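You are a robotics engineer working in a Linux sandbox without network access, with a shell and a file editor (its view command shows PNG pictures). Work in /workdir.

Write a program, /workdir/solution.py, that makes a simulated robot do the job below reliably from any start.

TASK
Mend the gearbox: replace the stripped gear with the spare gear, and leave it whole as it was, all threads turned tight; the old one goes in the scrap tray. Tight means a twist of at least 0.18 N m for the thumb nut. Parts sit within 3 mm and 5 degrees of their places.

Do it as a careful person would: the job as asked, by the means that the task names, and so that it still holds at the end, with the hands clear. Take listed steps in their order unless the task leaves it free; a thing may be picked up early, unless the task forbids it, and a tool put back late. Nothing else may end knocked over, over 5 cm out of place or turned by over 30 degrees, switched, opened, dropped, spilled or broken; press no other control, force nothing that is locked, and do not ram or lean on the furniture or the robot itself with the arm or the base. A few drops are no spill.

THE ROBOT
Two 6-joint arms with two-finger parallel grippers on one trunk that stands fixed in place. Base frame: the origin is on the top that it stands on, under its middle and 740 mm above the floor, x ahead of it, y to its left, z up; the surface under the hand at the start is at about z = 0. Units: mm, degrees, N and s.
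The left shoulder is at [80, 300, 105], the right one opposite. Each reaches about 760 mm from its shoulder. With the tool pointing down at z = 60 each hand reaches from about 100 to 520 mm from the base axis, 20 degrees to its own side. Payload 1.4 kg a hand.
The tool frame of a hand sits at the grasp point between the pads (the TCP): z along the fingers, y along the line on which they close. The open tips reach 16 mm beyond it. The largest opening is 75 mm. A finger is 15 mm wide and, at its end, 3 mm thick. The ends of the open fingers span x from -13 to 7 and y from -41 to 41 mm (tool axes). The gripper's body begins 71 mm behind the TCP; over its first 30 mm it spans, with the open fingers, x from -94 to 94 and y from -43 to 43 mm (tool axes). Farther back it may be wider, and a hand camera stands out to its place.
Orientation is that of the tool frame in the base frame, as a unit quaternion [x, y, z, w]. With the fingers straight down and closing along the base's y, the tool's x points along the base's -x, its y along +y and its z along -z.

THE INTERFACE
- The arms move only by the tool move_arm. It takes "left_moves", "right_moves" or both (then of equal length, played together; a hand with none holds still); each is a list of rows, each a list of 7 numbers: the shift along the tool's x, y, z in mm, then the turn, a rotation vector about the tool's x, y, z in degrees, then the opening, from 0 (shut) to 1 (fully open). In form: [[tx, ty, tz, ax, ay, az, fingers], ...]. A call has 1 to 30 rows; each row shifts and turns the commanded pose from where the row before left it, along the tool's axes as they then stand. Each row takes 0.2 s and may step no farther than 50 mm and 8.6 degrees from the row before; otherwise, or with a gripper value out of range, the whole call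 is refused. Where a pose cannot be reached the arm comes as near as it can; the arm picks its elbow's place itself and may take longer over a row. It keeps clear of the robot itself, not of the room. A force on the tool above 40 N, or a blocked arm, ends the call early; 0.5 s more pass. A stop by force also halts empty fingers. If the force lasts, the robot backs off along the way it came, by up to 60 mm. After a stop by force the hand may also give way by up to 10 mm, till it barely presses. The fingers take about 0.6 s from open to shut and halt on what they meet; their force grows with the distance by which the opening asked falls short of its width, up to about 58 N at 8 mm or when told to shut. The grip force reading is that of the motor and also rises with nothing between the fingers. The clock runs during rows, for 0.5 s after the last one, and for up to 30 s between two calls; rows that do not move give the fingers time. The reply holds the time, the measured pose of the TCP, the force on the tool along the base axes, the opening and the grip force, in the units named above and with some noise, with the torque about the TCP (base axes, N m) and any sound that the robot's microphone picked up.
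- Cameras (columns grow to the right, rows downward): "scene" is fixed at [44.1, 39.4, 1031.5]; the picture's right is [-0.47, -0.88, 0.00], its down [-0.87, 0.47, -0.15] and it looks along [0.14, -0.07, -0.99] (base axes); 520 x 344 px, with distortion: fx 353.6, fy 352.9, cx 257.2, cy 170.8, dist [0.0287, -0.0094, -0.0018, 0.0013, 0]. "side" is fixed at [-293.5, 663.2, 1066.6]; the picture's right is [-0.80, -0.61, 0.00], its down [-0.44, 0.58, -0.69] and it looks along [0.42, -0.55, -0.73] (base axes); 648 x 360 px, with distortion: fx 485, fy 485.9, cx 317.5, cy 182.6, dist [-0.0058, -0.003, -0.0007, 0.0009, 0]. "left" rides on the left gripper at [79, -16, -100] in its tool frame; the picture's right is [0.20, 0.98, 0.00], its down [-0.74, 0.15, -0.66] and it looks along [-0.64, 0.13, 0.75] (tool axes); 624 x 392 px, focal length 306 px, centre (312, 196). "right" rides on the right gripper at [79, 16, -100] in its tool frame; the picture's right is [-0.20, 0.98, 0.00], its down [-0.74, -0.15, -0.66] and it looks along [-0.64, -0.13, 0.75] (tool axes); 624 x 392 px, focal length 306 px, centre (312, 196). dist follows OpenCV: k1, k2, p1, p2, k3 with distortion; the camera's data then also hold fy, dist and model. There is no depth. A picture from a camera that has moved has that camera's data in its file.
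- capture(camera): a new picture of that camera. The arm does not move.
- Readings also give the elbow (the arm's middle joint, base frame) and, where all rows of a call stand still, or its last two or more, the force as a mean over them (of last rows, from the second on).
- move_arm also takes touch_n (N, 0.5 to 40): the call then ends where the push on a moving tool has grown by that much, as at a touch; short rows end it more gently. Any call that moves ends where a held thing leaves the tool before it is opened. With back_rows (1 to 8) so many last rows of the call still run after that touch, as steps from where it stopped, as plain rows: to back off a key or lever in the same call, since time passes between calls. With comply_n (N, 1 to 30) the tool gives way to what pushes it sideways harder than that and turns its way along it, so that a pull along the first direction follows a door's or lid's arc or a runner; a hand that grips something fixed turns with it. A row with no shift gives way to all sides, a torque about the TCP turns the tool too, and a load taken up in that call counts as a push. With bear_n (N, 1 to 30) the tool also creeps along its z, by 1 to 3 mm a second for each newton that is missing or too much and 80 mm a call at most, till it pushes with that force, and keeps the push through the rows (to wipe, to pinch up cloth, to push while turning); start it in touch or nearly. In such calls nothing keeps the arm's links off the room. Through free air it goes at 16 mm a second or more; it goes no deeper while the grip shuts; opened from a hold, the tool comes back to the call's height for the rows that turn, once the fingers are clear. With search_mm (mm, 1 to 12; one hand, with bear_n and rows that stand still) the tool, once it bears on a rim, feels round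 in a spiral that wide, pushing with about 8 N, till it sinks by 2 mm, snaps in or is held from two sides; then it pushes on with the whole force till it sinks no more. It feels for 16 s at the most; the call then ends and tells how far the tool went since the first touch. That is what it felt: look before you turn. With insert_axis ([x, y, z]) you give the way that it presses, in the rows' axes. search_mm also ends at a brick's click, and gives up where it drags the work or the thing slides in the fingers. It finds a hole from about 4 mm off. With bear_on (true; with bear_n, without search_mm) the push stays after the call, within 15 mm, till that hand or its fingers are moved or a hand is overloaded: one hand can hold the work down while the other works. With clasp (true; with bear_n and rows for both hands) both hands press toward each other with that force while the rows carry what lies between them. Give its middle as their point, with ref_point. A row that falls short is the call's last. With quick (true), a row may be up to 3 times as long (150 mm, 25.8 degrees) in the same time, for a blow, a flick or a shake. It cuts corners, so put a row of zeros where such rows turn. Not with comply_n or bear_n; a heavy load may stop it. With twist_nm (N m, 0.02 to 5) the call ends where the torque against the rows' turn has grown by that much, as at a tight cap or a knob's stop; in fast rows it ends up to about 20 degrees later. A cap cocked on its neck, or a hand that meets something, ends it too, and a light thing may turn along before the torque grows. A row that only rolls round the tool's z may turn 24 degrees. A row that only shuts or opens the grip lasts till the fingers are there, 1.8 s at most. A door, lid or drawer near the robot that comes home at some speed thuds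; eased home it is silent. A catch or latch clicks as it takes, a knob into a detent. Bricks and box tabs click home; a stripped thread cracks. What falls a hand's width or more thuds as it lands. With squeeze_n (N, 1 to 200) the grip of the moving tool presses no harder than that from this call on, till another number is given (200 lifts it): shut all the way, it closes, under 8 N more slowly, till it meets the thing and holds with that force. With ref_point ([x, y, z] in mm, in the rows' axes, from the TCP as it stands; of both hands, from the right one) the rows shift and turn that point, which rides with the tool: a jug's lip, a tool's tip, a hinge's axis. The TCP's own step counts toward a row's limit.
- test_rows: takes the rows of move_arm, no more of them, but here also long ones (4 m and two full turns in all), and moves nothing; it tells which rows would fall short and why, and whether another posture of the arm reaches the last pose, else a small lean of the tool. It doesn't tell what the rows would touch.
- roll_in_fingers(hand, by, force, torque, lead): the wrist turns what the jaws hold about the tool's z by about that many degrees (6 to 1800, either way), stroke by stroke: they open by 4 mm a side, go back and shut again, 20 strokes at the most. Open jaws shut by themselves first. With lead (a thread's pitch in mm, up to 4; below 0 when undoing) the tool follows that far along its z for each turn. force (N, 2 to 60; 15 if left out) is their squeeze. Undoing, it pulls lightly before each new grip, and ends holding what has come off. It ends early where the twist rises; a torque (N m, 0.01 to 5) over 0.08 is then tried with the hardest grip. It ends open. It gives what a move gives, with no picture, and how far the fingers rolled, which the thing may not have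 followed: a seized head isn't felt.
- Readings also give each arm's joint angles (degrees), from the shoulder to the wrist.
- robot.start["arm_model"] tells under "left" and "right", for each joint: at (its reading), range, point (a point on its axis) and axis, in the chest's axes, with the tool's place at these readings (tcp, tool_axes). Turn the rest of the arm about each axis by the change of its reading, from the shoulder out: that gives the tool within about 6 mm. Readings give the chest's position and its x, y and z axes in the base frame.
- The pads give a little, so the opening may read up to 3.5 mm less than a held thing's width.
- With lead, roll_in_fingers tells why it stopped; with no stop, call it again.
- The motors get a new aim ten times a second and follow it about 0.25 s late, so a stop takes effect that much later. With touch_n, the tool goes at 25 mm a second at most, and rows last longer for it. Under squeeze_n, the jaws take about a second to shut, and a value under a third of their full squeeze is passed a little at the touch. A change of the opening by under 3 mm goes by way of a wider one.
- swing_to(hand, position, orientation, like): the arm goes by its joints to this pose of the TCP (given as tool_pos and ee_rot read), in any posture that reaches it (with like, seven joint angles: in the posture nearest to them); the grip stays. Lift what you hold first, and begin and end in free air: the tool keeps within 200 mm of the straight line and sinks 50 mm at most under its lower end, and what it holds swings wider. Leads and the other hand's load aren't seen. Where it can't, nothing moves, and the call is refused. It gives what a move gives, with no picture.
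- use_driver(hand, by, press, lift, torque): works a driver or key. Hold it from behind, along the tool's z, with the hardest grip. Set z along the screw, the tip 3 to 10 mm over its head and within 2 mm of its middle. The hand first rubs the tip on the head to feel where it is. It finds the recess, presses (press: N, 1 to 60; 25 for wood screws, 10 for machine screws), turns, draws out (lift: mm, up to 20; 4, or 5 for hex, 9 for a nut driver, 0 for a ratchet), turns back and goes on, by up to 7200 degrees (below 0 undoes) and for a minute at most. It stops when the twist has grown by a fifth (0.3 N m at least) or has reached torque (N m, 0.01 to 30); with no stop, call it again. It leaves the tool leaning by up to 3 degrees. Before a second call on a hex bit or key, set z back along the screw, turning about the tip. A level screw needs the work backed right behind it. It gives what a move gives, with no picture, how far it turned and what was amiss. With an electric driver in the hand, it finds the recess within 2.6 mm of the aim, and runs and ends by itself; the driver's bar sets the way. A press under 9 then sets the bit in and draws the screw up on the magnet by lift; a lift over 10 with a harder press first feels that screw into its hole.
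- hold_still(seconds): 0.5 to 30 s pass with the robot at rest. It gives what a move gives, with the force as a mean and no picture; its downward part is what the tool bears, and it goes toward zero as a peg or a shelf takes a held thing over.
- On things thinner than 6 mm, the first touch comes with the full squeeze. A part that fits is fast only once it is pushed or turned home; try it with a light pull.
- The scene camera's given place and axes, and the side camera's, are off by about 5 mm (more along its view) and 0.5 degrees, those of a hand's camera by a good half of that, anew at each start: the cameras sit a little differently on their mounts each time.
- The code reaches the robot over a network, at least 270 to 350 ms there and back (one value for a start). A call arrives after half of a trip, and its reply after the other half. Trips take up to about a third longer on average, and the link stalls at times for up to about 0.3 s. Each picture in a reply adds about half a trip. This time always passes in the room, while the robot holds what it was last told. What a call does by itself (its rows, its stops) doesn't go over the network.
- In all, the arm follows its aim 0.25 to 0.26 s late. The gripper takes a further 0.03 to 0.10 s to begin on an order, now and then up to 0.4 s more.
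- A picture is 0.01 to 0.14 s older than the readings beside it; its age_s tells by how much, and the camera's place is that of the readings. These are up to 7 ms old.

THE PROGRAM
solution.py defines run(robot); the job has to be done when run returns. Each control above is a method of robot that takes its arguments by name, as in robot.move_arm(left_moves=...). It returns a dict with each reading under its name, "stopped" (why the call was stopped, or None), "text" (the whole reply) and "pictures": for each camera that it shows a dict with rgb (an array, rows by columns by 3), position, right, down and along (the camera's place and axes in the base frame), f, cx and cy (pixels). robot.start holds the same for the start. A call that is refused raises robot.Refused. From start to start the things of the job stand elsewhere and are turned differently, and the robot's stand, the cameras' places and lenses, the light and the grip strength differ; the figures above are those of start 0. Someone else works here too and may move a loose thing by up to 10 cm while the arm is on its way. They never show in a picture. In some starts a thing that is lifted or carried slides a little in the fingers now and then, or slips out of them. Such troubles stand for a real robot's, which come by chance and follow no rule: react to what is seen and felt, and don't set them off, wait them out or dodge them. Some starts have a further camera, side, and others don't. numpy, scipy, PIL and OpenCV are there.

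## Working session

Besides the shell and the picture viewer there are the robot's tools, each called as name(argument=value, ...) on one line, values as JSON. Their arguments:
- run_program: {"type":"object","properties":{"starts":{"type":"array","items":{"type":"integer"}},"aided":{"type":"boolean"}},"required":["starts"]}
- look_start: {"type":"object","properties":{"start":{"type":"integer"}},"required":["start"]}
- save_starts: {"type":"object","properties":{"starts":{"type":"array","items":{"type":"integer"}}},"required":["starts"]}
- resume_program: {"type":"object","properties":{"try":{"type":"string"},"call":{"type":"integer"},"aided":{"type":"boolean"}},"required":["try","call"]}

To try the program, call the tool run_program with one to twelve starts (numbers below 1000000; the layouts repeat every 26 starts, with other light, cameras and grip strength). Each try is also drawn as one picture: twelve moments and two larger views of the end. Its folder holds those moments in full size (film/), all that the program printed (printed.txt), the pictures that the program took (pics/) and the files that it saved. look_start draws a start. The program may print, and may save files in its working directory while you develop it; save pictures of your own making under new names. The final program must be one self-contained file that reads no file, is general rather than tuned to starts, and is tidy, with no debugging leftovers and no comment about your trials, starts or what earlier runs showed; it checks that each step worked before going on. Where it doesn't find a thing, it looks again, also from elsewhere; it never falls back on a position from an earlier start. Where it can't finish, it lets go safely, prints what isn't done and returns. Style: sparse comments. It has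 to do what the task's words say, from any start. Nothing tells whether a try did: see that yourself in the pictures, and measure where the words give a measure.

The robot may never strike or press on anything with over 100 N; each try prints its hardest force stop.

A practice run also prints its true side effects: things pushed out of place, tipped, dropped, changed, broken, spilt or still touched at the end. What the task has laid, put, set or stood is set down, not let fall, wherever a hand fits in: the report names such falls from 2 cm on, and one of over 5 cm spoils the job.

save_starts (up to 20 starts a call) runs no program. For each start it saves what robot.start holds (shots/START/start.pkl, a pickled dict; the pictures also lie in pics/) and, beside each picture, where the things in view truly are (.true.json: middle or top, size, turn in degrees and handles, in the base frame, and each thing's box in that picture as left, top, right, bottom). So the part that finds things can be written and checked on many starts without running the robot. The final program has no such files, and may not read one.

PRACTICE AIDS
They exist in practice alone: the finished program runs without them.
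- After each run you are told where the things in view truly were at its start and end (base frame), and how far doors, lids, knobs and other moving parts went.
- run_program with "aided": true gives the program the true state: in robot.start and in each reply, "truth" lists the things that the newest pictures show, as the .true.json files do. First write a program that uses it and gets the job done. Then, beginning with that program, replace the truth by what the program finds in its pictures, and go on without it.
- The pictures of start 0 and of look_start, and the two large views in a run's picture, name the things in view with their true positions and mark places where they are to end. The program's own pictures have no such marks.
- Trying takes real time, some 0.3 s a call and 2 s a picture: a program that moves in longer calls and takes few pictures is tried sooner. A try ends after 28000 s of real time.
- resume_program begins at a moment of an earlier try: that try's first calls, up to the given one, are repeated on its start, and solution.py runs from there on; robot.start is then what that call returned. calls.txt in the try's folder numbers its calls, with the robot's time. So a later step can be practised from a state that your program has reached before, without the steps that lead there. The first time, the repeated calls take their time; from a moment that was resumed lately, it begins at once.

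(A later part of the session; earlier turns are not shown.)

```bash
cd /workdir && cat src/c_hand.py
```

```text
# ---------------------------------------------------------------- one arm

TRAVEL_HEIGHT, REST_RADIUS, TRUNK_RADIUS, SWING_RADIUS = 145, 130, 145, 370
REST_SWING, WRIST_TURN = 70, 112
ARM_FOOT = (40, 105)


class Hand:
    """An arm that is steered in true coordinates; the error of its readings is learnt from pictures."""

    def __init__(self, robot, side):
        self.robot, self.side, self.reply = robot, side, robot.start
        self.kin = Kinematics(robot.start, side)
        self.base = self.kin.points[0, :2]
        self.command, self.opening, self.lag, self.adrift = self.read, 1., np.zeros(6), False
        sign = 1 if side == 'right' else -1
        self.mount = given_pose(dict(position=[79, 16 * sign, -100], right=[-.2030 * sign, .9792, 0],
                                     down=[-.7386, -.1531 * sign, -.6565], along=[-.6428, -.1333 * sign, .7543]))
        self.errors, self.sightings, self.local = np.zeros(15), [], np.zeros(6)
        self.outward, self.table, self.held, self.hold, self.span = -sign, None, None, None, 0

    def reading(self, name):
        return self.reply[f'{self.side}_{name}']

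    @property
    def width(self):
        return self.reading('width')

    @property
    def read(self):
        return pose(self.reading('tool_pos'), Rotation.from_quat(self.reading('ee_rot')).as_matrix())

    def joints(self, T):
        rough = np.array(self.reading('joint angles'))[JOINTS]
        q = self.kin.inverse(T, rough)
        return rough if q is None else q

    def model(self, q, errors):
        """The true tool pose, given offsets of the joints, of the arm's base and of the tool."""
        return pose(errors[6:9]) @ self.kin.forward(q + errors[:6]) @ delta(errors[9:])

    def leftover(self, T):
        """What the model missed at the last sighting; it holds only nearby."""
        if not self.sightings:
            return np.zeros(6)
        return self.local * np.exp(-(norm(T[:3, 3] - self.sightings[-1][1][:3, 3]) / 80) ** 2)

    @property
    def tool(self):
        T = self.model(self.joints(self.read), self.errors)
        return nudged(T, self.leftover(T))

    def learn(self, T, information):
        """Take in that the tool is truly at T."""
        q, spread = self.joints(self.read), inv(information) + np.diag([.5, .5, .5, .15, .15, .15]) ** 2
        rest = [s for s in self.sightings if np.abs(s[0] - q).max() > 3]
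        self.sightings = rest[-24:] + [(q, T, np.linalg.cholesky(inv(spread)).T)]

        def residual(errors):
            misses = [(weight, inv(self.model(joints, errors)) @ true) for joints, true, weight in self.sightings]
            return np.concatenate([weight @ gap(pose(), miss) for weight, miss in misses])
        self.errors, _ = refine(residual, self.errors, np.array([3] * 6 + [10] * 3 + [1, 1, 2, .3, .3, .3]), rounds=2)
        self.local = gap(self.model(q, self.errors), T)

    def azimuth(self, position):
        return bearing(position[:2] - self.base)

    def heading(self, T):
        """Yaw of the tool against the arm's plane; at 0 the camera is on the side of the arm's base."""
        return wrap(bearing(T[:2, 1]) - 90 - self.azimuth(T[:3, 3]))

    def solve(self, T):
        """The joint readings at which the tool is truly at T, or None."""
        T = pose(-self.errors[6:9]) @ nudged(T, -self.leftover(T)) @ inv(delta(self.errors[9:]))
        senses = self.kin.axes[:, 2]
        seed = np.array([senses[0] * self.azimuth(T[:3, 3]), 20, 90, 70, 90, senses[5] * self.heading(T)])
        q = self.kin.inverse(T, seed)
        return None if q is None else q - self.errors[:6]

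    def upright(self, position, heading):
        return pose(position) @ spin(self.azimuth(position) + heading) @ DOWN

    def around(self, radius, azimuth, heading=0, height=TRAVEL_HEIGHT):
        return self.upright(np.r_[self.base + radius * circle(1, azimuth)[0], height], heading)

    def close_in(self, T):
        return norm(T[:2, 3] - self.base) < REST_RADIUS - 10

    def above(self, T, height):
        """T, raised; close to the arm's base, where there is no room overhead, drawn back along the fingers."""
        return T @ pose([0, 0, height / min(T[2, 2], -.6)]) if self.close_in(T) else raised(T, height)

    def stance(self, T):
        """T, leaning outward as far as the wrist's range requires, and the joint readings for it."""
        axis = circle(1, self.azimuth(T[:3, 3]) - 90)[0]
        for lean in (*range(8), *range(8, 64, 2)):
            leaned = nudged(T, np.r_[0, 0, 0, axis * lean, 0])
            q = self.solve(leaned)
            if self.kin.margin(q) > 1:
                return leaned, q
        raise OutOfReach(f'the {self.side} arm does not reach {np.round(T[:3, 3])}')

    def attains(self, T):
        return self.kin.margin(self.solve(T)) > 3

    def reaches(self, T):
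        """Whether the arm gets down to T from above, with some room to spare, without meeting the robot itself."""
        around = [pose([*shift, -3]) @ T for shift in 4 * circle(4)]
        try:
            aims = [self.stance(E)[1] + self.lag for E in (self.above(T, 100), self.above(T, 35), *around)]
        except OutOfReach:
            return False
        lead_in = np.linspace(self.joints(self.command), aims[0], 4, endpoint=False)[1:]
        way = [self.command, *map(self.kin.forward, (*lead_in, *aims))]
        rows = [[*np.round(gap(pose(), inv(A) @ B), 1).tolist(), 1] for A, B in zip(way, way[1:])]
        short = re.search(r'fall short: row ([\d, ]+)', self.robot.test_rows(**{f'{self.side}_moves': rows})['text'])
        return not short or int(re.findall(r'\d+', short[1])[-1]) <= len(lead_in)

    def play(self, aims, opening=None, **options):
        """One row for each set of joint angles. Returns why the arm stopped early, or None."""
        self.opening = self.opening if opening is None else opening
        for first in range(0, len(aims), 30):
            rows, command = [], self.command
            for q in aims[first:first + 30]:
                row = np.round(gap(pose(), inv(command) @ self.kin.forward(q)), 1)
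                command = command @ delta(row)
                rows.append([*row.tolist(), float(self.opening)])
            try:
                self.reply = self.robot.move_arm(**{f'{self.side}_moves': rows}, **options)
            except self.robot.Refused as refusal:
                raise Trouble(f'a move was refused: {refusal}')
            short = 'out of reach' in self.reply['text']
            self.command = self.read if short or self.reply['stopped'] else command
            self.adrift |= short
            if self.held and self.width < self.span / 3:
                part, self.held = self.held, None
                part.pose = pose([*self.tool[:2, 3], 0])
                raise Trouble(f'the {part.name} slipped out of the fingers')
            if short and norm(gap(self.read, command)[:3]) > 8:
                raise OutOfReach(f'the {self.side} arm does not get to {np.round(command[:3, 3])}')
            if self.reply['stopped']:
                return self.reply['stopped']
        return None

    def through(self, waypoints, opening=None, step=30, turn=7, **options):
        """Go through these joint angles in rows of at most step mm and turn degrees."""
        aims = [self.joints(self.command)]
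        for q in waypoints:
            start = aims[-1]
            way = gap(self.kin.forward(start), self.kin.forward(q))
            count = int(max(norm(way[:3]) / step, norm(way[3:]) / turn, np.abs(q - start).max() / turn)) + 1
            aims += [start + (q - start) * (i + 1) / count for i in range(count)]
        return self.play(aims[1:], opening, **options)

    def move(self, *poses, **options):
        return self.through([self.stance(T)[1] + self.lag for T in poses], **options)

    def go_toward(self, *poses):
        """Like move, as far as the joints' ranges allow."""
        aims = [q for q in map(self.solve, poses) if q is not None]
        self.through([np.clip(q + self.lag, *(self.kin.limits + [1, -1]).T) for q in aims], step=10)

    def grip(self, width, **options):
        self.play([self.joints(self.command)], min(1, width / 75), **options)

    def correct(self, T, gain=1., **options):
        """Shift the command by what the tool still lacks to T."""
        change = self.stance(T)[1] - self.joints(self.read)
        return self.through([self.joints(self.command) + gain * change], **options)

    def strain(self):
        """How far the command lies below the tool; the arm presses with about 1.3 N for each mm."""
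        return self.read[2, 3] - self.command[2, 3]

    def pressing(self):
        return norm(self.reading('wrist_force')) > 15 and norm(gap(self.read, self.command)[:3]) > 5

    def miss(self, T, points=((0, 0, 15), (10, 0, -15))):
        """How far these points of the tool are from their places at T; height counts half."""
        return norm((apply(self.tool, points) - apply(T, points)) * [1, 1, .5], axis=1).max()

    def settle(self, T, tolerance, tries=7, **where):
        """Work the tool against the joints' friction to T, unless it meets something."""
        for attempt in range(tries):
            if self.miss(T, **where) < tolerance * (1 + attempt / 10):
                break
            if self.correct(T, .8 if attempt else 1, step=10) or self.pressing():
                self.go_toward(self.tool)
                return self.miss(T, **where)
        lag = self.joints(self.command) - self.joints(self.read)
        self.lag += .25 * (np.clip(lag, self.lag - 1, self.lag + 1) - self.lag)
        return self.miss(T, **where)

    def route(self, A, B):
        """Upright poses at travel height that lead round the arm's base from A to B; wide swings keep close in."""
        stops = [np.array([max(norm(T[:2, 3] - self.base), REST_RADIUS), self.azimuth(T[:3, 3]),
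                           np.clip(self.heading(T), -WRIST_TURN, WRIST_TURN)]) for T in (A, B)]
        if abs(stops[1][1] - stops[0][1]) > 15:
            past_trunk = any(abs(stop[1]) > 100 for stop in stops)
            stops[1:1] = [np.r_[TRUNK_RADIUS if past_trunk else min(stop[0], SWING_RADIUS), stop[1:]] for stop in stops]
        places = [stops[0]]
        for a, b in zip(stops, stops[1:]):
            count = int(np.ceil(max(np.abs(b - a) / [24, 24 * 57 / max(a[0], b[0]), 13])))
            places += list(np.linspace(a, b, count + 1)[1:])
        return [self.around(*place) for place in places]

    def follow(self, way, **options):
        stopped = self.move(*way, **options)
        if stopped:
            raise Trouble(f'the {self.side} arm was stopped on its way: {stopped}')

    def reaim(self):
        """Once the arm has fallen short, its aim is known only roughly; a swing to a given pose sets it anew."""
        orientation = Rotation.from_matrix(self.command[:3, :3]).as_quat()
        with suppress(self.robot.Refused):
            self.reply = self.robot.swing_to(hand=self.side, position=self.command[:3, 3].tolist(),
                                             orientation=orientation.tolist(), like=list(self.reading('joint angles')))
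            self.adrift = False

    def back_off(self):
        if self.close_in(self.tool):
            self.go_toward(self.above(self.tool, 60))

    def travel(self, T, **options):
        self.back_off()
        way = self.route(self.tool, T)
        if self.adrift:
            self.follow(way, **options)
            self.reaim()
            way = []
        self.follow([*way, T], **options)

    def draw_in(self):
        self.travel(self.around(REST_RADIUS, self.azimuth(self.tool[:3, 3])))

    def rest(self, swing=REST_SWING):
        """Fold the arm and swing it aside."""
        goal = self.around(REST_RADIUS, swing * self.outward)
        if self.miss(goal) > 15:
            self.draw_in()
            self.travel(goal)

    def make_way(self, point):
        """Turn the folded arm's flank to a point near its base, so that the other hand gets there."""
        if norm(point - self.base) < 300:
            self.rest(np.clip(self.outward * self.azimuth(point) + 90, 0, REST_SWING))

    def look(self, fingers=False):
        view = View(self.robot.capture(camera=self.side)['pictures'][self.side], self.tool @ self.mount, self.table)
        if not fingers:
            view.hide_hand(self.mount, self.width)
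        return view

    def check_camera(self):
        """Learn how the camera sits on the gripper, and the table's tint in it."""
        for azimuth in (0, 25, -25):
            self.travel(self.around(REST_RADIUS, azimuth * self.outward), opening=1)
            view = self.look(fingers=True)
            match = view.fit_mount(self.mount, self.width)
            if match.share > .8:
                self.mount, self.table = self.mount @ delta(match.x), view.table_tint()
                return
        raise Trouble(f'the {self.side} camera does not show the fingers')
```

```bash
cd /workdir && sed -n 1,520p src/d_job.py
```

```text
# ---------------------------------------------------------------- the job

SQUEEZE = 45
STROKE, PITCH = 110, 1

Patch = namedtuple('Patch', 'colour height length width')


class Thing:
    """The patch is its look from above, the seat its x and z on the gearbox, the grip a width and the TCP's height."""

    def __init__(self, name, model, patch, seat=(0, 0), grip=(0, 0)):
        self.name, self.model, self.patch = name, model, Patch(*patch)
        (self.x, self.z), (self.width, self.grip) = seat, grip
        self.solids, self.pose, self.fitted, self.upset, self.failed_grasps = model(), None, False, False, []
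        self.points, self.middle = np.vstack([solid.corners for solid in self.solids]), self.solids[0].corners.mean(0)
        self.colours = [{BLUE: 'blue', BRASS: 'brass'}.get(solid.stuff, self.patch.colour) for solid in self.solids]

    def contains(self, points):
        return any(solid.contains(points) for solid in self.solids)

    def about_middle(self, x):
        return pose(self.middle) @ delta(np.array(x)) @ pose(-self.middle)


class Job:
    def __init__(self, robot):
        self.robot = robot
        self.hands = [Hand(robot, side) for side in ('left', 'right')]
        self.cameras = [name for name in ('scene', 'side') if name in robot.start['pictures']]
        self.nuts = [Thing('thumb nut', nut_model, ('brass', 10, 28, 26), (x, NUT_SEAT), (25, 19.5)) for x in STUDS]
        self.plate = Thing('bearing plate', plate_model, ('blue_and_brass', 3, 168, 31),
                           (GEAR_SHAFT, PLATE_SEAT), (17.5, 20.5))
        self.old = Thing('stripped gear', gear_model, ('brown', 15, 49, 46), (GEAR_SHAFT, DECK), (17, 33.5))
        self.spare = Thing('spare gear', gear_model, ('white', 15, 49, 46), (GEAR_SHAFT, DECK), (17, 33.5))
        self.tray = Thing('scrap tray', tray_model, ('red', 20, 122, 102))
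        self.things = [*self.nuts, self.plate, self.old, self.spare, self.tray]
        for part in (*self.nuts, self.plate, self.old):
            part.fitted = True
        self.hand = self.box = None
        self.bare = np.zeros(GRID.shape[:2], np.uint8)

    @property
    def idle(self):
        return self.hands[self.hand is self.hands[0]]

    def stand_back(self):
        self.hand.rest()
        self.idle.rest()

    # ------------------------------------------------------------ seeing

    def home(self, part):
        return self.box @ pose([part.x, 0, part.z])

    def gearbox(self):
        return frame_model() + [s for part in self.things if part.fitted for s in part.model(part.x, part.z)]

    def loose(self, but=None):
        if self.hand and self.hand.held and not self.hand.held.fitted:
            self.hand.held.pose = self.hand.tool @ self.hand.hold
        return [thing for thing in self.things if not thing.fitted and thing.pose is not None and thing is not but]

    def scene(self, view, but=None):
        things = [(t.solids, t.pose) for t in self.loose(but) if not (t is self.tray and but is self.old)]
        return [(solids, inv(view.place) @ T) for solids, T in things + [(self.gearbox(), self.box)] * bool(but)]

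    def overviews(self, pictures=None):
        """The fixed cameras' views; what they show of the bare table is kept."""
        views = []
        for name in self.cameras:
            view = View((pictures or self.robot.capture(camera=name)['pictures'])[name])
            view.table = view.table_tint()
            if name == 'scene':
                self.bare |= cv2.morphologyEx(view.plan('bare', 0), cv2.MORPH_OPEN, np.ones((3, 3), np.uint8))
            views.append(view)
        return views

    def over_gearbox(self, points, margin):
        return (np.abs((points[..., :2] - self.box[:2, 3]) @ self.box[:2, :2]) < np.array([86, 32]) + margin).all(-1)

    def over_tray(self, points):
        return (np.abs((points[..., :2] - self.tray.pose[:2, 3]) @ self.tray.pose[:2, :2]) < [60, 50]).all(-1)

    def unknown(self, wary=False):
        """How high things may stand on the cells of the GRID that were not seen to be low: rising steeply, or tall."""
        low = cv2.morphologyEx(self.bare, cv2.MORPH_CLOSE, np.ones((5, 5), np.uint8)) | self.over_gearbox(GRID, 45)
        depth = depths(np.pad(1 - low[1:-1, 1:-1], 1, constant_values=1))
        offset = GRID - np.where(GRID[..., 1:] > 0, *(hand.base for hand in self.hands))
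        by_base, on_foot = np.abs(norm(offset, axis=2) - 88) < 42, (np.abs(offset) < ARM_FOOT).all(2)
        return np.float32((depth > 0) * (250 if wary else np.where(by_base, 15 * on_foot, 10 + 2 * depth)))

    def relief(self, but=None, wary=False):
        """For each cell of the GRID, how high things stand there."""
        relief = self.unknown(wary)
        for hand in () if wary else self.hands:  # what is not table close behind an arm is the floor
            rear = (GRID[..., 0] < hand.base[0] - 60) & (norm(GRID - hand.base, axis=2) < 250)
            relief[rear] = np.minimum(relief[rear], 2)
        for solids, T in [(self.gearbox(), self.box), *((thing.solids, thing.pose) for thing in self.loose(but))]:
            for X in (apply(T, solid.corners) for solid in solids):
                layer, hull = np.zeros_like(relief), cv2.convexHull(np.int32(cells(X)[::-1]).T)
                cv2.drawContours(layer, [hull], 0, X[:, 2].max(), 1 if solids is self.tray.solids else cv2.FILLED)
                relief = np.maximum(relief, layer)
        return relief

    def room(self, but=None, wary=True):
        """For each of the LEVELS and each cell, how far it is sideways to the nearest thing."""
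        relief = self.relief(but, wary)
        return np.array([depths(relief <= max(z - 4, 0)) for z in LEVELS])

    def spot_gearbox(self, view, close=False):
        tries = [np.array([x, 0., 0, 0, 0, turn]) for x in (0, -25, 25) for turn in (0, -7, 7)][:9 if close else 1]
        sigma, reach = ([25, 25, 5, 2, 2, 8], 44) if close else ([15, 15, .1, .01, .01, 5], 8)
        for patch in view.patches('blue_and_brass', 55, 186, 80, .6 if close else .25):
            fits = [(view.fit(self.gearbox(), lambda x: inv(view.place) @ T @ delta(x), sigma, reach, tries=tries), T)
                    for T in (patch, patch @ spin(180))]
            match, T = max(fits, key=lambda fit: fit[0].count)
            if match.share > .45 and match.count > 100:
                T = T @ delta(match.x)
                return pose([*T[:2, 3], 0]) @ spin(bearing(T[:2, 0]))
        return None

    def candidates(self, thing, *views):
        """Where patches in the views suggest that the thing lies, the likeliest places first."""
        found, known = [], [(t.solids, t.pose) for t in self.loose(thing) if t.patch == thing.patch]
        for view in views:
            scene = [(solids, inv(view.place) @ T) for solids, T in [(self.gearbox(), self.box), *known]]
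            for T in view.patches(*thing.patch):
                pixel = view.pixels(inv(view.place), raised(T, thing.patch.height)[None, :3, 3])
                new = np.isinf(view.cast(scene, pixel)[0][0]) and all(norm(gap(T, E)[:2]) > 25 for E in found)
                if new and norm(T[:2, 3] - self.hand.base) < (720 if thing is self.tray else 560):
                    found.append(T)
        found.sort(key=lambda T: norm(T[:2, 3] - (self.box if thing.pose is None else thing.pose)[:2, 3]))
        if thing is self.plate:
            return [T @ spin(turn) @ pose([thing.x, 0, 0]) for T in found for turn in (0, 180)]
        return found

    def survey(self):
        views = self.overviews(self.robot.start['pictures'])
        for hand in self.hands:
            hand.rest()
        views = self.overviews() + views
        self.box = next((T for T in map(self.spot_gearbox, views) if T is not None), None)
        for hand in self.hands:
            if self.box is None:
                hand.check_camera()
                for azimuth in (0, 25, 50):
                    if self.box is None:
                        hand.travel(hand.around(220, -azimuth * hand.outward))
                        self.box = self.spot_gearbox(hand.look(), close=True)
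                hand.rest()
        if self.box is None:
            raise Trouble('the gearbox was not found')
        self.hand = min(self.hands, key=lambda hand: norm(hand.base - self.box[:2, 3]))
        self.calibrate()
        views = sorted(views + self.overviews(), key=lambda view: view.place[2, 2])
        for thing in (self.tray, self.spare):
            thing.pose = next(iter(self.candidates(thing, *views)), None)
            if thing.pose is None or thing is self.spare:
                self.find(thing)
            self.bare |= norm(GRID - thing.pose[:2, 3], axis=2) < .75 * thing.patch.length + 10

    def fit_gearbox(self, view, box, wide):
        T, mount = self.hand.tool, self.hand.mount

        def place(x):
            return inv(T @ delta(x) @ mount) @ box
        if wide:
            tries = [np.array([0., 0, z, 0, 0, turn]) for z in (0, -8, 8) for turn in (0, -4, 4)]
            return view.fit(self.gearbox(), place, [10, 10, 10, 4, 4, 4], 44, self.scene(view), tries)
        return view.fit(self.gearbox(), place, [3, 3, 3, .6, .6, .6], 10, self.scene(view))

    def sight(self):
        """Take a picture and learn from the gearbox in it where the hand truly is."""
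        hand = self.hand
        view = hand.look()
        if hand.sightings:
            match = self.fit_gearbox(view, self.box, False) or self.fit_gearbox(view, self.box, True)
        else:
            both = [(self.fit_gearbox(view, box, True), box) for box in (self.box, self.box @ spin(180))]
            match, self.box = max(both, key=lambda fit: fit[0].count)
        if match:
            hand.learn(hand.tool @ delta(match.x), match.information)
            view.place = hand.tool @ hand.mount
        return view, match

    def calibrate(self):
        hand, seen = self.hand, 0
        hand.check_camera()
        for x, heading in ((0, 0), (50, -80), (-50, 80), (0, 35), (0, -35), (30, 0)):
            hand.travel(hand.upright(apply(self.box, [x, 0, TRAVEL_HEIGHT]), heading))
            seen += bool(self.sight()[1])
            if seen == 3:
                return
        raise Trouble('the gearbox was not recognised from close by')

    def match(self, thing, T, view, sigma, reach):
        fit = view.fit_gear if thing.model is gear_model else lambda *given: view.fit(thing.solids, *given)
        round_ = thing not in (self.plate, self.tray)
        sigma = [*sigma[:5], .01 if round_ else sigma[5]]
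        match = fit(lambda x: inv(view.place) @ T @ delta(x), sigma, reach, self.scene(view, thing))
        if thing is self.tray:
            match.enough = .5
        return match

    def measure(self, thing, view, sigma, reach, places=None, least=0):
        """Correct the thing's pose by the view, starting from the best of these places."""
        fits = [(self.match(thing, T, view, sigma, reach), T) for T in ([thing.pose] if places is None else places)]
        fits = [fit for fit in fits if fit[0].count >= least]
        match, T = max(fits, key=lambda fit: bool(fit[0]) * fit[0].count, default=(Match(None), None))
        if match:
            thing.pose = T @ delta(match.x)
        return match

    def recognise(self, thing, view, guess):
        """Whether the thing lies flat near the guess, or elsewhere in the view; its pose is then measured."""
        level = pose(apply(guess, thing.middle)) @ spin(bearing(guess[:2, 0])) @ pose(-thing.middle)
        before = thing.pose
        if not self.measure(thing, view, [8, 8, 4, .3, .3, 4], 20, [level, *self.candidates(thing, view)[:4]], 28):
            return False
        if self.inverted(thing, view):
            thing.pose = before if thing is self.plate else thing.pose @ thing.about_middle([0, 0, 0, 180, 0, 0])
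            return thing is not self.plate
        thing.upset = False
        return True

    def inverted(self, thing, view):
        """Upside down, the plate is blue in its bushes' place, a nut shows its collar and a gear its pinion."""
        top = thing.points[:, 2].max()
        if thing is self.plate:
            return view.weigh([view.evidence('blue', [])] * 3, thing.solids[1:], inv(view.place) @ thing.pose) > 50
        if thing.model is nut_model:
            return np.abs(np.diff(view.rings(thing.pose, np.arange(5.5, 10), top), axis=0)).mean() > .037
        if thing.model is gear_model:
            return norm(np.fft.rfft(view.rings(thing.pose, (10, 11), top).mean(0))[13:16]) > 2.5
        return False

    def layers(self, part, view):
        allowed = view.clear_of(self.unknown() > 15)
        evidence = {colour: view.evidence(colour, self.scene(view, part), allowed) for colour in set(part.colours)}
        return [evidence[colour] for colour in part.colours] + [2 * view.darkness()]

    def strays(self, part, *views):
        """Places on the gearbox or the table where the views show the part's colours and nothing known."""
        places, length, width = [], part.patch.length, part.patch.width
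        for view in views:
            pixels = view.pixels(inv(view.place), np.dstack([GRID, np.full(GRID.shape[:2], 12)]))
            plan = np.uint8(sample(np.max(self.layers(part, view)[:-1], 0), pixels) > .5)
            count, labels = cv2.connectedComponents(cv2.morphologyEx(plan, cv2.MORPH_OPEN, disc(6)))
            for blob in (GRID[labels == label] for label in range(1, count)):
                point, area, extent = blob.mean(0), len(blob) * GRID_STEP ** 2, np.ptp(blob, axis=0).max()
                sized = 4 * width < area < 4 * length * width and extent < 2.5 * length
                if sized and all(norm(point - T[:2, 3]) > 30 for T in places):
                    places.append(pose([*point, 0]))
        return sorted(places, key=lambda T: norm(T[:2, 3] - (self.box if part.pose is None else part.pose)[:2, 3]))

    def lookouts(self, point):
        """Three headings, far apart, at which the gearbox hides the least of what lies round this point."""
        hand, headings, hidden = self.hand, np.arange(-100, 101, 10), []
        ring = apply(inv(self.box), np.c_[point + 15 * circle(8), np.full(8, 10)])
        for heading in headings:
            T = hand.around(norm(point - hand.base) - 15, hand.azimuth(point), heading)
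            eye = apply(inv(self.box) @ T, hand.mount[:3, 3])
            hidden.append((np.min([solid.hit(eye, ring - eye)[0] for solid in self.gearbox()], 0) < .95).sum())
        clear = headings[np.array(hidden) <= sorted(hidden)[9]]
        return [clear[int(share * len(clear))] for share in (.1, .5, .9)]

    def make_out(self, part, point):
        """Find a part that lies anyhow from its silhouettes in three views."""
        hand, views = self.hand, []
        for heading in self.lookouts(point):
            self.hover(point, heading)
            views.append(hand.look())
        self.recognise(self.tray, views[1], self.tray.pose)
        layers = [self.layers(part, view) for view in views]
        X = np.mgrid[-72:73:4, -72:73:4, 6:110:6].reshape(3, -1).T + [*point, 0]
        votes = sum(sample(cv2.blur(np.max(own[:-1], 0), (part.patch.width,) * 2), view.pixels(inv(view.place), X))
                    for view, own in zip(views, layers))

        def score(T):
            return np.mean([view.weigh(own, part.solids, inv(view.place) @ T) for view, own in zip(views, layers)])
        tilts, moves = (0, 45, 90, 135, 180), np.diag([1, 1, 1, 4, 4, 0])[:5]
        if part is self.plate:
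            tilts, moves = (0, 120, 180, -120), np.diag([3, 1, 1, 4, 1, 1])
        fits = [(0, pose(X[votes.argmax()], rot([0, 0, yaw]) @ rot([tilt, 0, 0])) @ pose(-part.middle))
                for tilt in tilts for yaw in range(0, 360, 30)]
        for step, keep in ((4, 24), (2, 10), (2, 8), (1, 4), (.5, 1)):
            steps = [part.about_middle(step * move) for move in moves]
            flipped = [(0, fits[0][1] @ part.about_middle([0, 0, 0, *turn])) for turn in 180 * np.eye(3)]
            fits = sorted((climb(score, T, steps) for _, T in fits + flipped), key=lambda fit: -fit[0])[:keep]
        area, T = fits[0]
        swollen = T @ pose(part.middle) @ np.diag([1.4, 1.4, 1.4, 1]) @ pose(-part.middle)
        spills = part is not self.plate and score(swollen) > .33 * area
        if area < 200 or spills or self.relief(part)[cells(apply(T, part.middle))] > 105:
            return False
        part.pose = T
        for view in views * (part is self.plate):
            self.measure(part, view, [3, 3, 3, 5, 3, 3], 10)
        part.pose = raised(part.pose, max(0, -apply(part.pose, part.points)[:, 2].min()))
        return True

    def track(self, part, view):
        """Correct the part's place by its edges or, across the line of sight, by its silhouette."""
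        if part is self.plate and self.measure(part, view, [3, 3, 3, 3, 1.5, 2], 14):
            return True
        layers, eye = self.layers(part, view), apply(inv(part.pose), view.place[:3, 3])
        across, T = np.linalg.svd([eye - part.middle])[2][1:], part.pose
        for step in (6, 3, 1.5, .7):
            moves = [pose(step * way) for way in across]
            area, T = climb(lambda E: view.weigh(layers, part.solids, inv(view.place) @ E), T, moves)
        if area < 80:
            return self.over_tray(part.pose[:3, 3])  # the tray's walls hide it or tint it red
        before, part.pose = part.pose, T
        return norm(gap(before, T)) < 16

    def guesses(self, thing, thorough):
        """Where to look for a thing, the likeliest places first."""
        hand, over_box = self.hand, apply(self.box, [0, 0, TRAVEL_HEIGHT])
        if thing.pose is not None:
            yield thing.pose
        for stand_aside in (self.stand_back, lambda: hand.travel(hand.upright(over_box, 0))):
            stand_aside()
            views = self.overviews()
            yield from self.candidates(thing, *views)[:4]
            if thorough and thing is not self.tray:
                yield from (T for T in self.strays(thing, *views)[:3] if norm(T[:2, 3] - hand.base) < 560)
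        room = self.room(thing)[0]
        for azimuth, radius in product(range(-60, 121, 30), (170, 300)):
            point = hand.around(radius, -azimuth * hand.outward)[:2, 3]
            if thorough and room[cells(point)] > 25 and norm(point) > 160:
                yield pose([*point, 0])

    def hover(self, point, heading):
        """Bring the hand over the point, or as far toward it as nothing tall is in the way."""
        hand, room, points = self.hand, self.room(self.hand.held, wary=False), hand_points(75)
        radius, azimuth = np.clip(norm(point - hand.base) - 15, REST_RADIUS, 480), hand.azimuth(point)
        blocked = [r - 10 for r in np.arange(260, radius, 10)
                   if not self.fits(room, hand.around(r, azimuth, heading), points)]
        self.idle.make_way(point)
        with suppress(OutOfReach):
            hand.travel(hand.around(min([radius, *blocked]), azimuth, heading), opening=0 if hand.held else 1)

    def search(self, thing, thorough):
        """Look for a thing that lies flat or, if thorough, anyhow. Returns whether it stands as it should, or None."""
        hand, tried = self.hand, []
        for guess, turn in zip(self.guesses(thing, thorough), cycle((0, 0, 40, -40))):
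            point, heading = guess[:2, 3], 0
            if norm(point - hand.base) < 380:
                heading = np.clip(turn + (0 if thing is self.tray else self.roomiest(point, thing)[0]), -100, 100)
            self.hover(point, heading)
            view = hand.look()
            if self.recognise(thing, view, guess):
                return slant(thing.pose) < 90
            strays = self.strays(thing, view) if thorough and thing is not self.tray else []
            for point in (T[:2, 3] for T in strays[:2]):
                if norm(point - hand.base) < 540 and sum(norm(point - other) < 30 for other in tried) < 2:
                    tried.append(point)
                    if self.make_out(thing, point):
                        flat = abs(thing.pose[2, 2]) > .85 and self.recognise(thing, hand.look(), thing.pose)
                        return flat and slant(thing.pose) < 90
        return None

    def find(self, thing):
        """Bring the hand over a loose thing and measure its pose. Returns whether it was seen to stand as it should."""
        for thorough in sorted({thing.upset, True}):
            upright = self.search(thing, thorough)
            if upright is not None:
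                return upright
        raise OutOfReach(f'the {thing.name} was not found')

    def check_hold(self, view):
        """Measure how the part sits in the fingers."""
        hand, part = self.hand, self.hand.held
        part.pose = hand.tool @ hand.hold
        match = self.measure(part, view, [2, 2, 2, 1.5, 1.5, 3], 10) or self.measure(part, view, [5, 5, 5, 8, 8, 8], 26)
        if match:
            hand.hold = inv(hand.tool) @ part.pose
        return match

    def on_pin(self, part):
        """Look whether the part is on its pins; its pose is then measured."""
        hand, last = self.hand, part.pose
        part.fitted, part.pose = False, self.home(part)
        for turn in (0, 30):
            hand.travel(hand.upright(apply(self.box, [.8 * part.x, 0, 135]), self.crosswise + turn), opening=1)
            view, seen = self.sight()
            places = [raised(self.home(part), height) for height in (0, 5)]
            if seen and self.measure(part, view, [.5, .5, 3, 1, 1, .5], 6, places):
                if norm(gap(self.home(part), part.pose)[:2]) < 2.5:
                    part.fitted = True
                    return True
        part.pose = last
        return False

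    def seated(self, part):
        return part.pose[2, 3] < part.z + 1.5

    def leave_seated(self, part):
        self.let_go()
        self.hand.move(raised(self.hand.tool, 30), step=10)
        return self.on_pin(part) and self.seated(part)

    # ------------------------------------------------------------ taking and leaving

    def yaw(self, T):
        return bearing(T[:2, 0]) - self.hand.azimuth(T[:3, 3])

    @property
    def crosswise(self):
        """The heading at which the camera looks across the gearbox."""
        return wrap(self.yaw(self.box) + 90, 180)

    def plate_heading(self, T):
        """The heading at which the plate at T has to be taken for the hand to be crosswise when it is fitted."""
        return wrap(self.crosswise + self.yaw(T) - self.yaw(self.box))

    def misgrip(self):
        """How far the hand would be turned from crosswise, and tilted, were the held part in its place."""
        T = self.over_place(STUD_TOP, self.crosswise)
        return wrap(self.hand.heading(T) - self.crosswise), slant(T @ DOWN)

    def clearances(self, room, T, points):
        X = apply(T, points)
        return room[(np.clip(np.searchsorted(LEVELS, X[:, 2], 'right') - 1, 0, None), *cells(X))]

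    def fits(self, room, T, points, margin=2):
        """Whether these points of the tool are clear at T; those far from the fingertips need more room."""
        return (self.clearances(room, T, points) > margin + np.clip(-points[:, 2] / 10, 0, 8)).all()

    @staticmethod
    def off_table(T, points, least):
        return (apply(T, points)[:, 2] > np.clip(-points[:, 2] / 6, least, 12)).all()

    def crowding(self, room, T, points):
        """From 0, where these points of the tool have room to spare at T, to more than 1, where they meet something."""
        near = np.clip(1 - self.clearances(room, T, points) / 25, 0, 1) ** 2
        wrist = apply(T, [0, 0, -140])[:2]
        return near.max() + near.mean() + max(0, 1 - norm(wrist) / 130)

    def roomiest(self, point, but):
        """Headings, by how well the hand, low over this point, keeps clear of what stands about."""
        room, points = self.room(but), hand_points(40)
        return sorted(range(-105, 106, 15), key=lambda heading: abs(heading) / 2000
                      + self.crowding(room, self.hand.upright(np.r_[point, 20], heading), points))

    def laying(self, part, hold, width):
        """The least tilt at which the part can be set down, and the tool's way for that, in the frame of its place.

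        A long part is stood on its far end and swung down; it turns between the pads."""
        tool, points = inv(hold), hand_points(width + 15)
        lean, axis = slant(tool @ DOWN), np.cross(tool[:3, 2], [0, 0, -1])
        axis /= norm(axis) + 1e-9

        def tipped(tilt):
            R = rot(axis * tilt)
            foot = part.points[(part.points @ R[2]).argmin()]
            return pose([*foot[:2], 0] - R @ foot, R) @ tool
        tilt = next((t for t in np.arange(max(0, lean - 80), lean, 3) if self.off_table(tipped(t), points, -1)), lean)
        way = [tipped(tilt)]
        if apply(way[0], PAD)[2] > 60:
            for share in np.linspace(.1, 1, 10):
                R = rot(axis * (tilt + share ** 2 * (lean - tilt - 15))) @ tool[:3, :3]
                way.append(pose(apply(tipped(tilt + share * (3 - tilt)), PAD), R) @ pose(-PAD))
        return tilt, way

    def free_spot(self):
        """A place for the held part with room round it, on a short way to its seat."""
        hand, part = self.hand, self.hand.held
        tilt, way = self.laying(part, hand.hold, hand.span)
        room, home, tool = self.room(part), apply(self.home(part), part.points[::4]), way[-1]
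        points = apply(inv(tool), np.vstack([part.points, *(apply(E, hand_points(hand.span + 15)) for E in way[::10])]))
        rolls = tilt > 20
        cramped = 8 * rolls * np.clip(80 + .4 * tilt - room[0], 0, None)

        def cost(T):
            shift = apply(T, part.points[::4]) - home if part is self.plate else (T - self.home(part))[:3, 3]
            over = self.over_gearbox(home + np.linspace(0, 1, 16)[:, None, None] * shift, 12).any(1).mean()
            outward = circle(1, hand.azimuth(T[:3, 3]))[0] @ (T @ way[0])[:2, 2]
            posture = 400 * abs(outward) + cramped[cells(T[:3, 3])] if rolls else abs(hand.heading(T @ tool)) / 5
            if part is self.plate and not tilt:
                posture += 4 * max(0, abs(self.plate_heading(T)) - 80)
            distance = norm(shift[..., :2], axis=-1).max()
            return distance * (1 + 3 * over) + 600 * self.crowding(room, T @ tool, points) + posture

        spots = GRID[::8, ::8].reshape(-1, 2)
        spots = spots[(np.abs(norm(spots - hand.base, axis=1) - 275) < 95) & (room[0][cells(spots)] > 30)]
        spots = spots[norm(spots - self.tray.pose[:2, 3], axis=1) > 110]
        spots = spots[np.argsort(norm(spots - self.home(part)[:2, 3], axis=1) + cramped[cells(spots)])[:250]]
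        options = [pose([*spot, 0]) @ spin(hand.azimuth(spot) + heading + 90 - bearing(tool[:2, 1]))
                   for spot in spots for heading in range(-90, 91, 18)]
        options = (T for T in sorted(options, key=cost)[::2]
                   if self.crowding(room, T @ tool, points) < .7 and all(hand.attains(T @ E) for E in way[::5]))
        for T in islice(options, 20):
            if all(hand.reaches(T @ E) for E in way[::10]):
                return T
        raise Trouble(f'there is no room on the table for the {part.name}')

    def grasp_pose(self, part, T, heading, lean=0):
        hand = self.hand
        if part is hand.held:
            yaw = bearing((hand.upright(T[:3, 3], heading) @ hand.hold)[:2, 0])
            return pose(T[:3, 3]) @ spin(yaw) @ inv(hand.hold)
        return hand.upright(T[:3, 3] + [0, 0, part.grip - 9], heading) @ pose(R=rot([0, lean, 0])) @ pose([-1.5, 0, -9])

    def carry(self, T):
        """Take the held part to T: low over the table and by the shortest way across the gearbox, in case it slips."""
        hand = self.hand
        hand.back_off()
        relief = np.clip(cv2.dilate(self.relief(hand.held), disc(28)), TRAY_RIM, 105)
        part = apply(hand.hold, hand.held.points)
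        points = np.vstack([part, hand_points(hand.width)])

        def skim(E):
            X, least = apply(E, points), TRAVEL_HEIGHT * (norm(E[:2, 3] - hand.base) < TRUNK_RADIUS + 10)
            return raised(E, max((relief[cells(X)] + 10 - X[:, 2]).max(), least - E[2, 3]))

        def risk(way):
            falls = [E[2, 3] + 300 * self.over_gearbox(apply(E, part), 8).any() for E in way]
```

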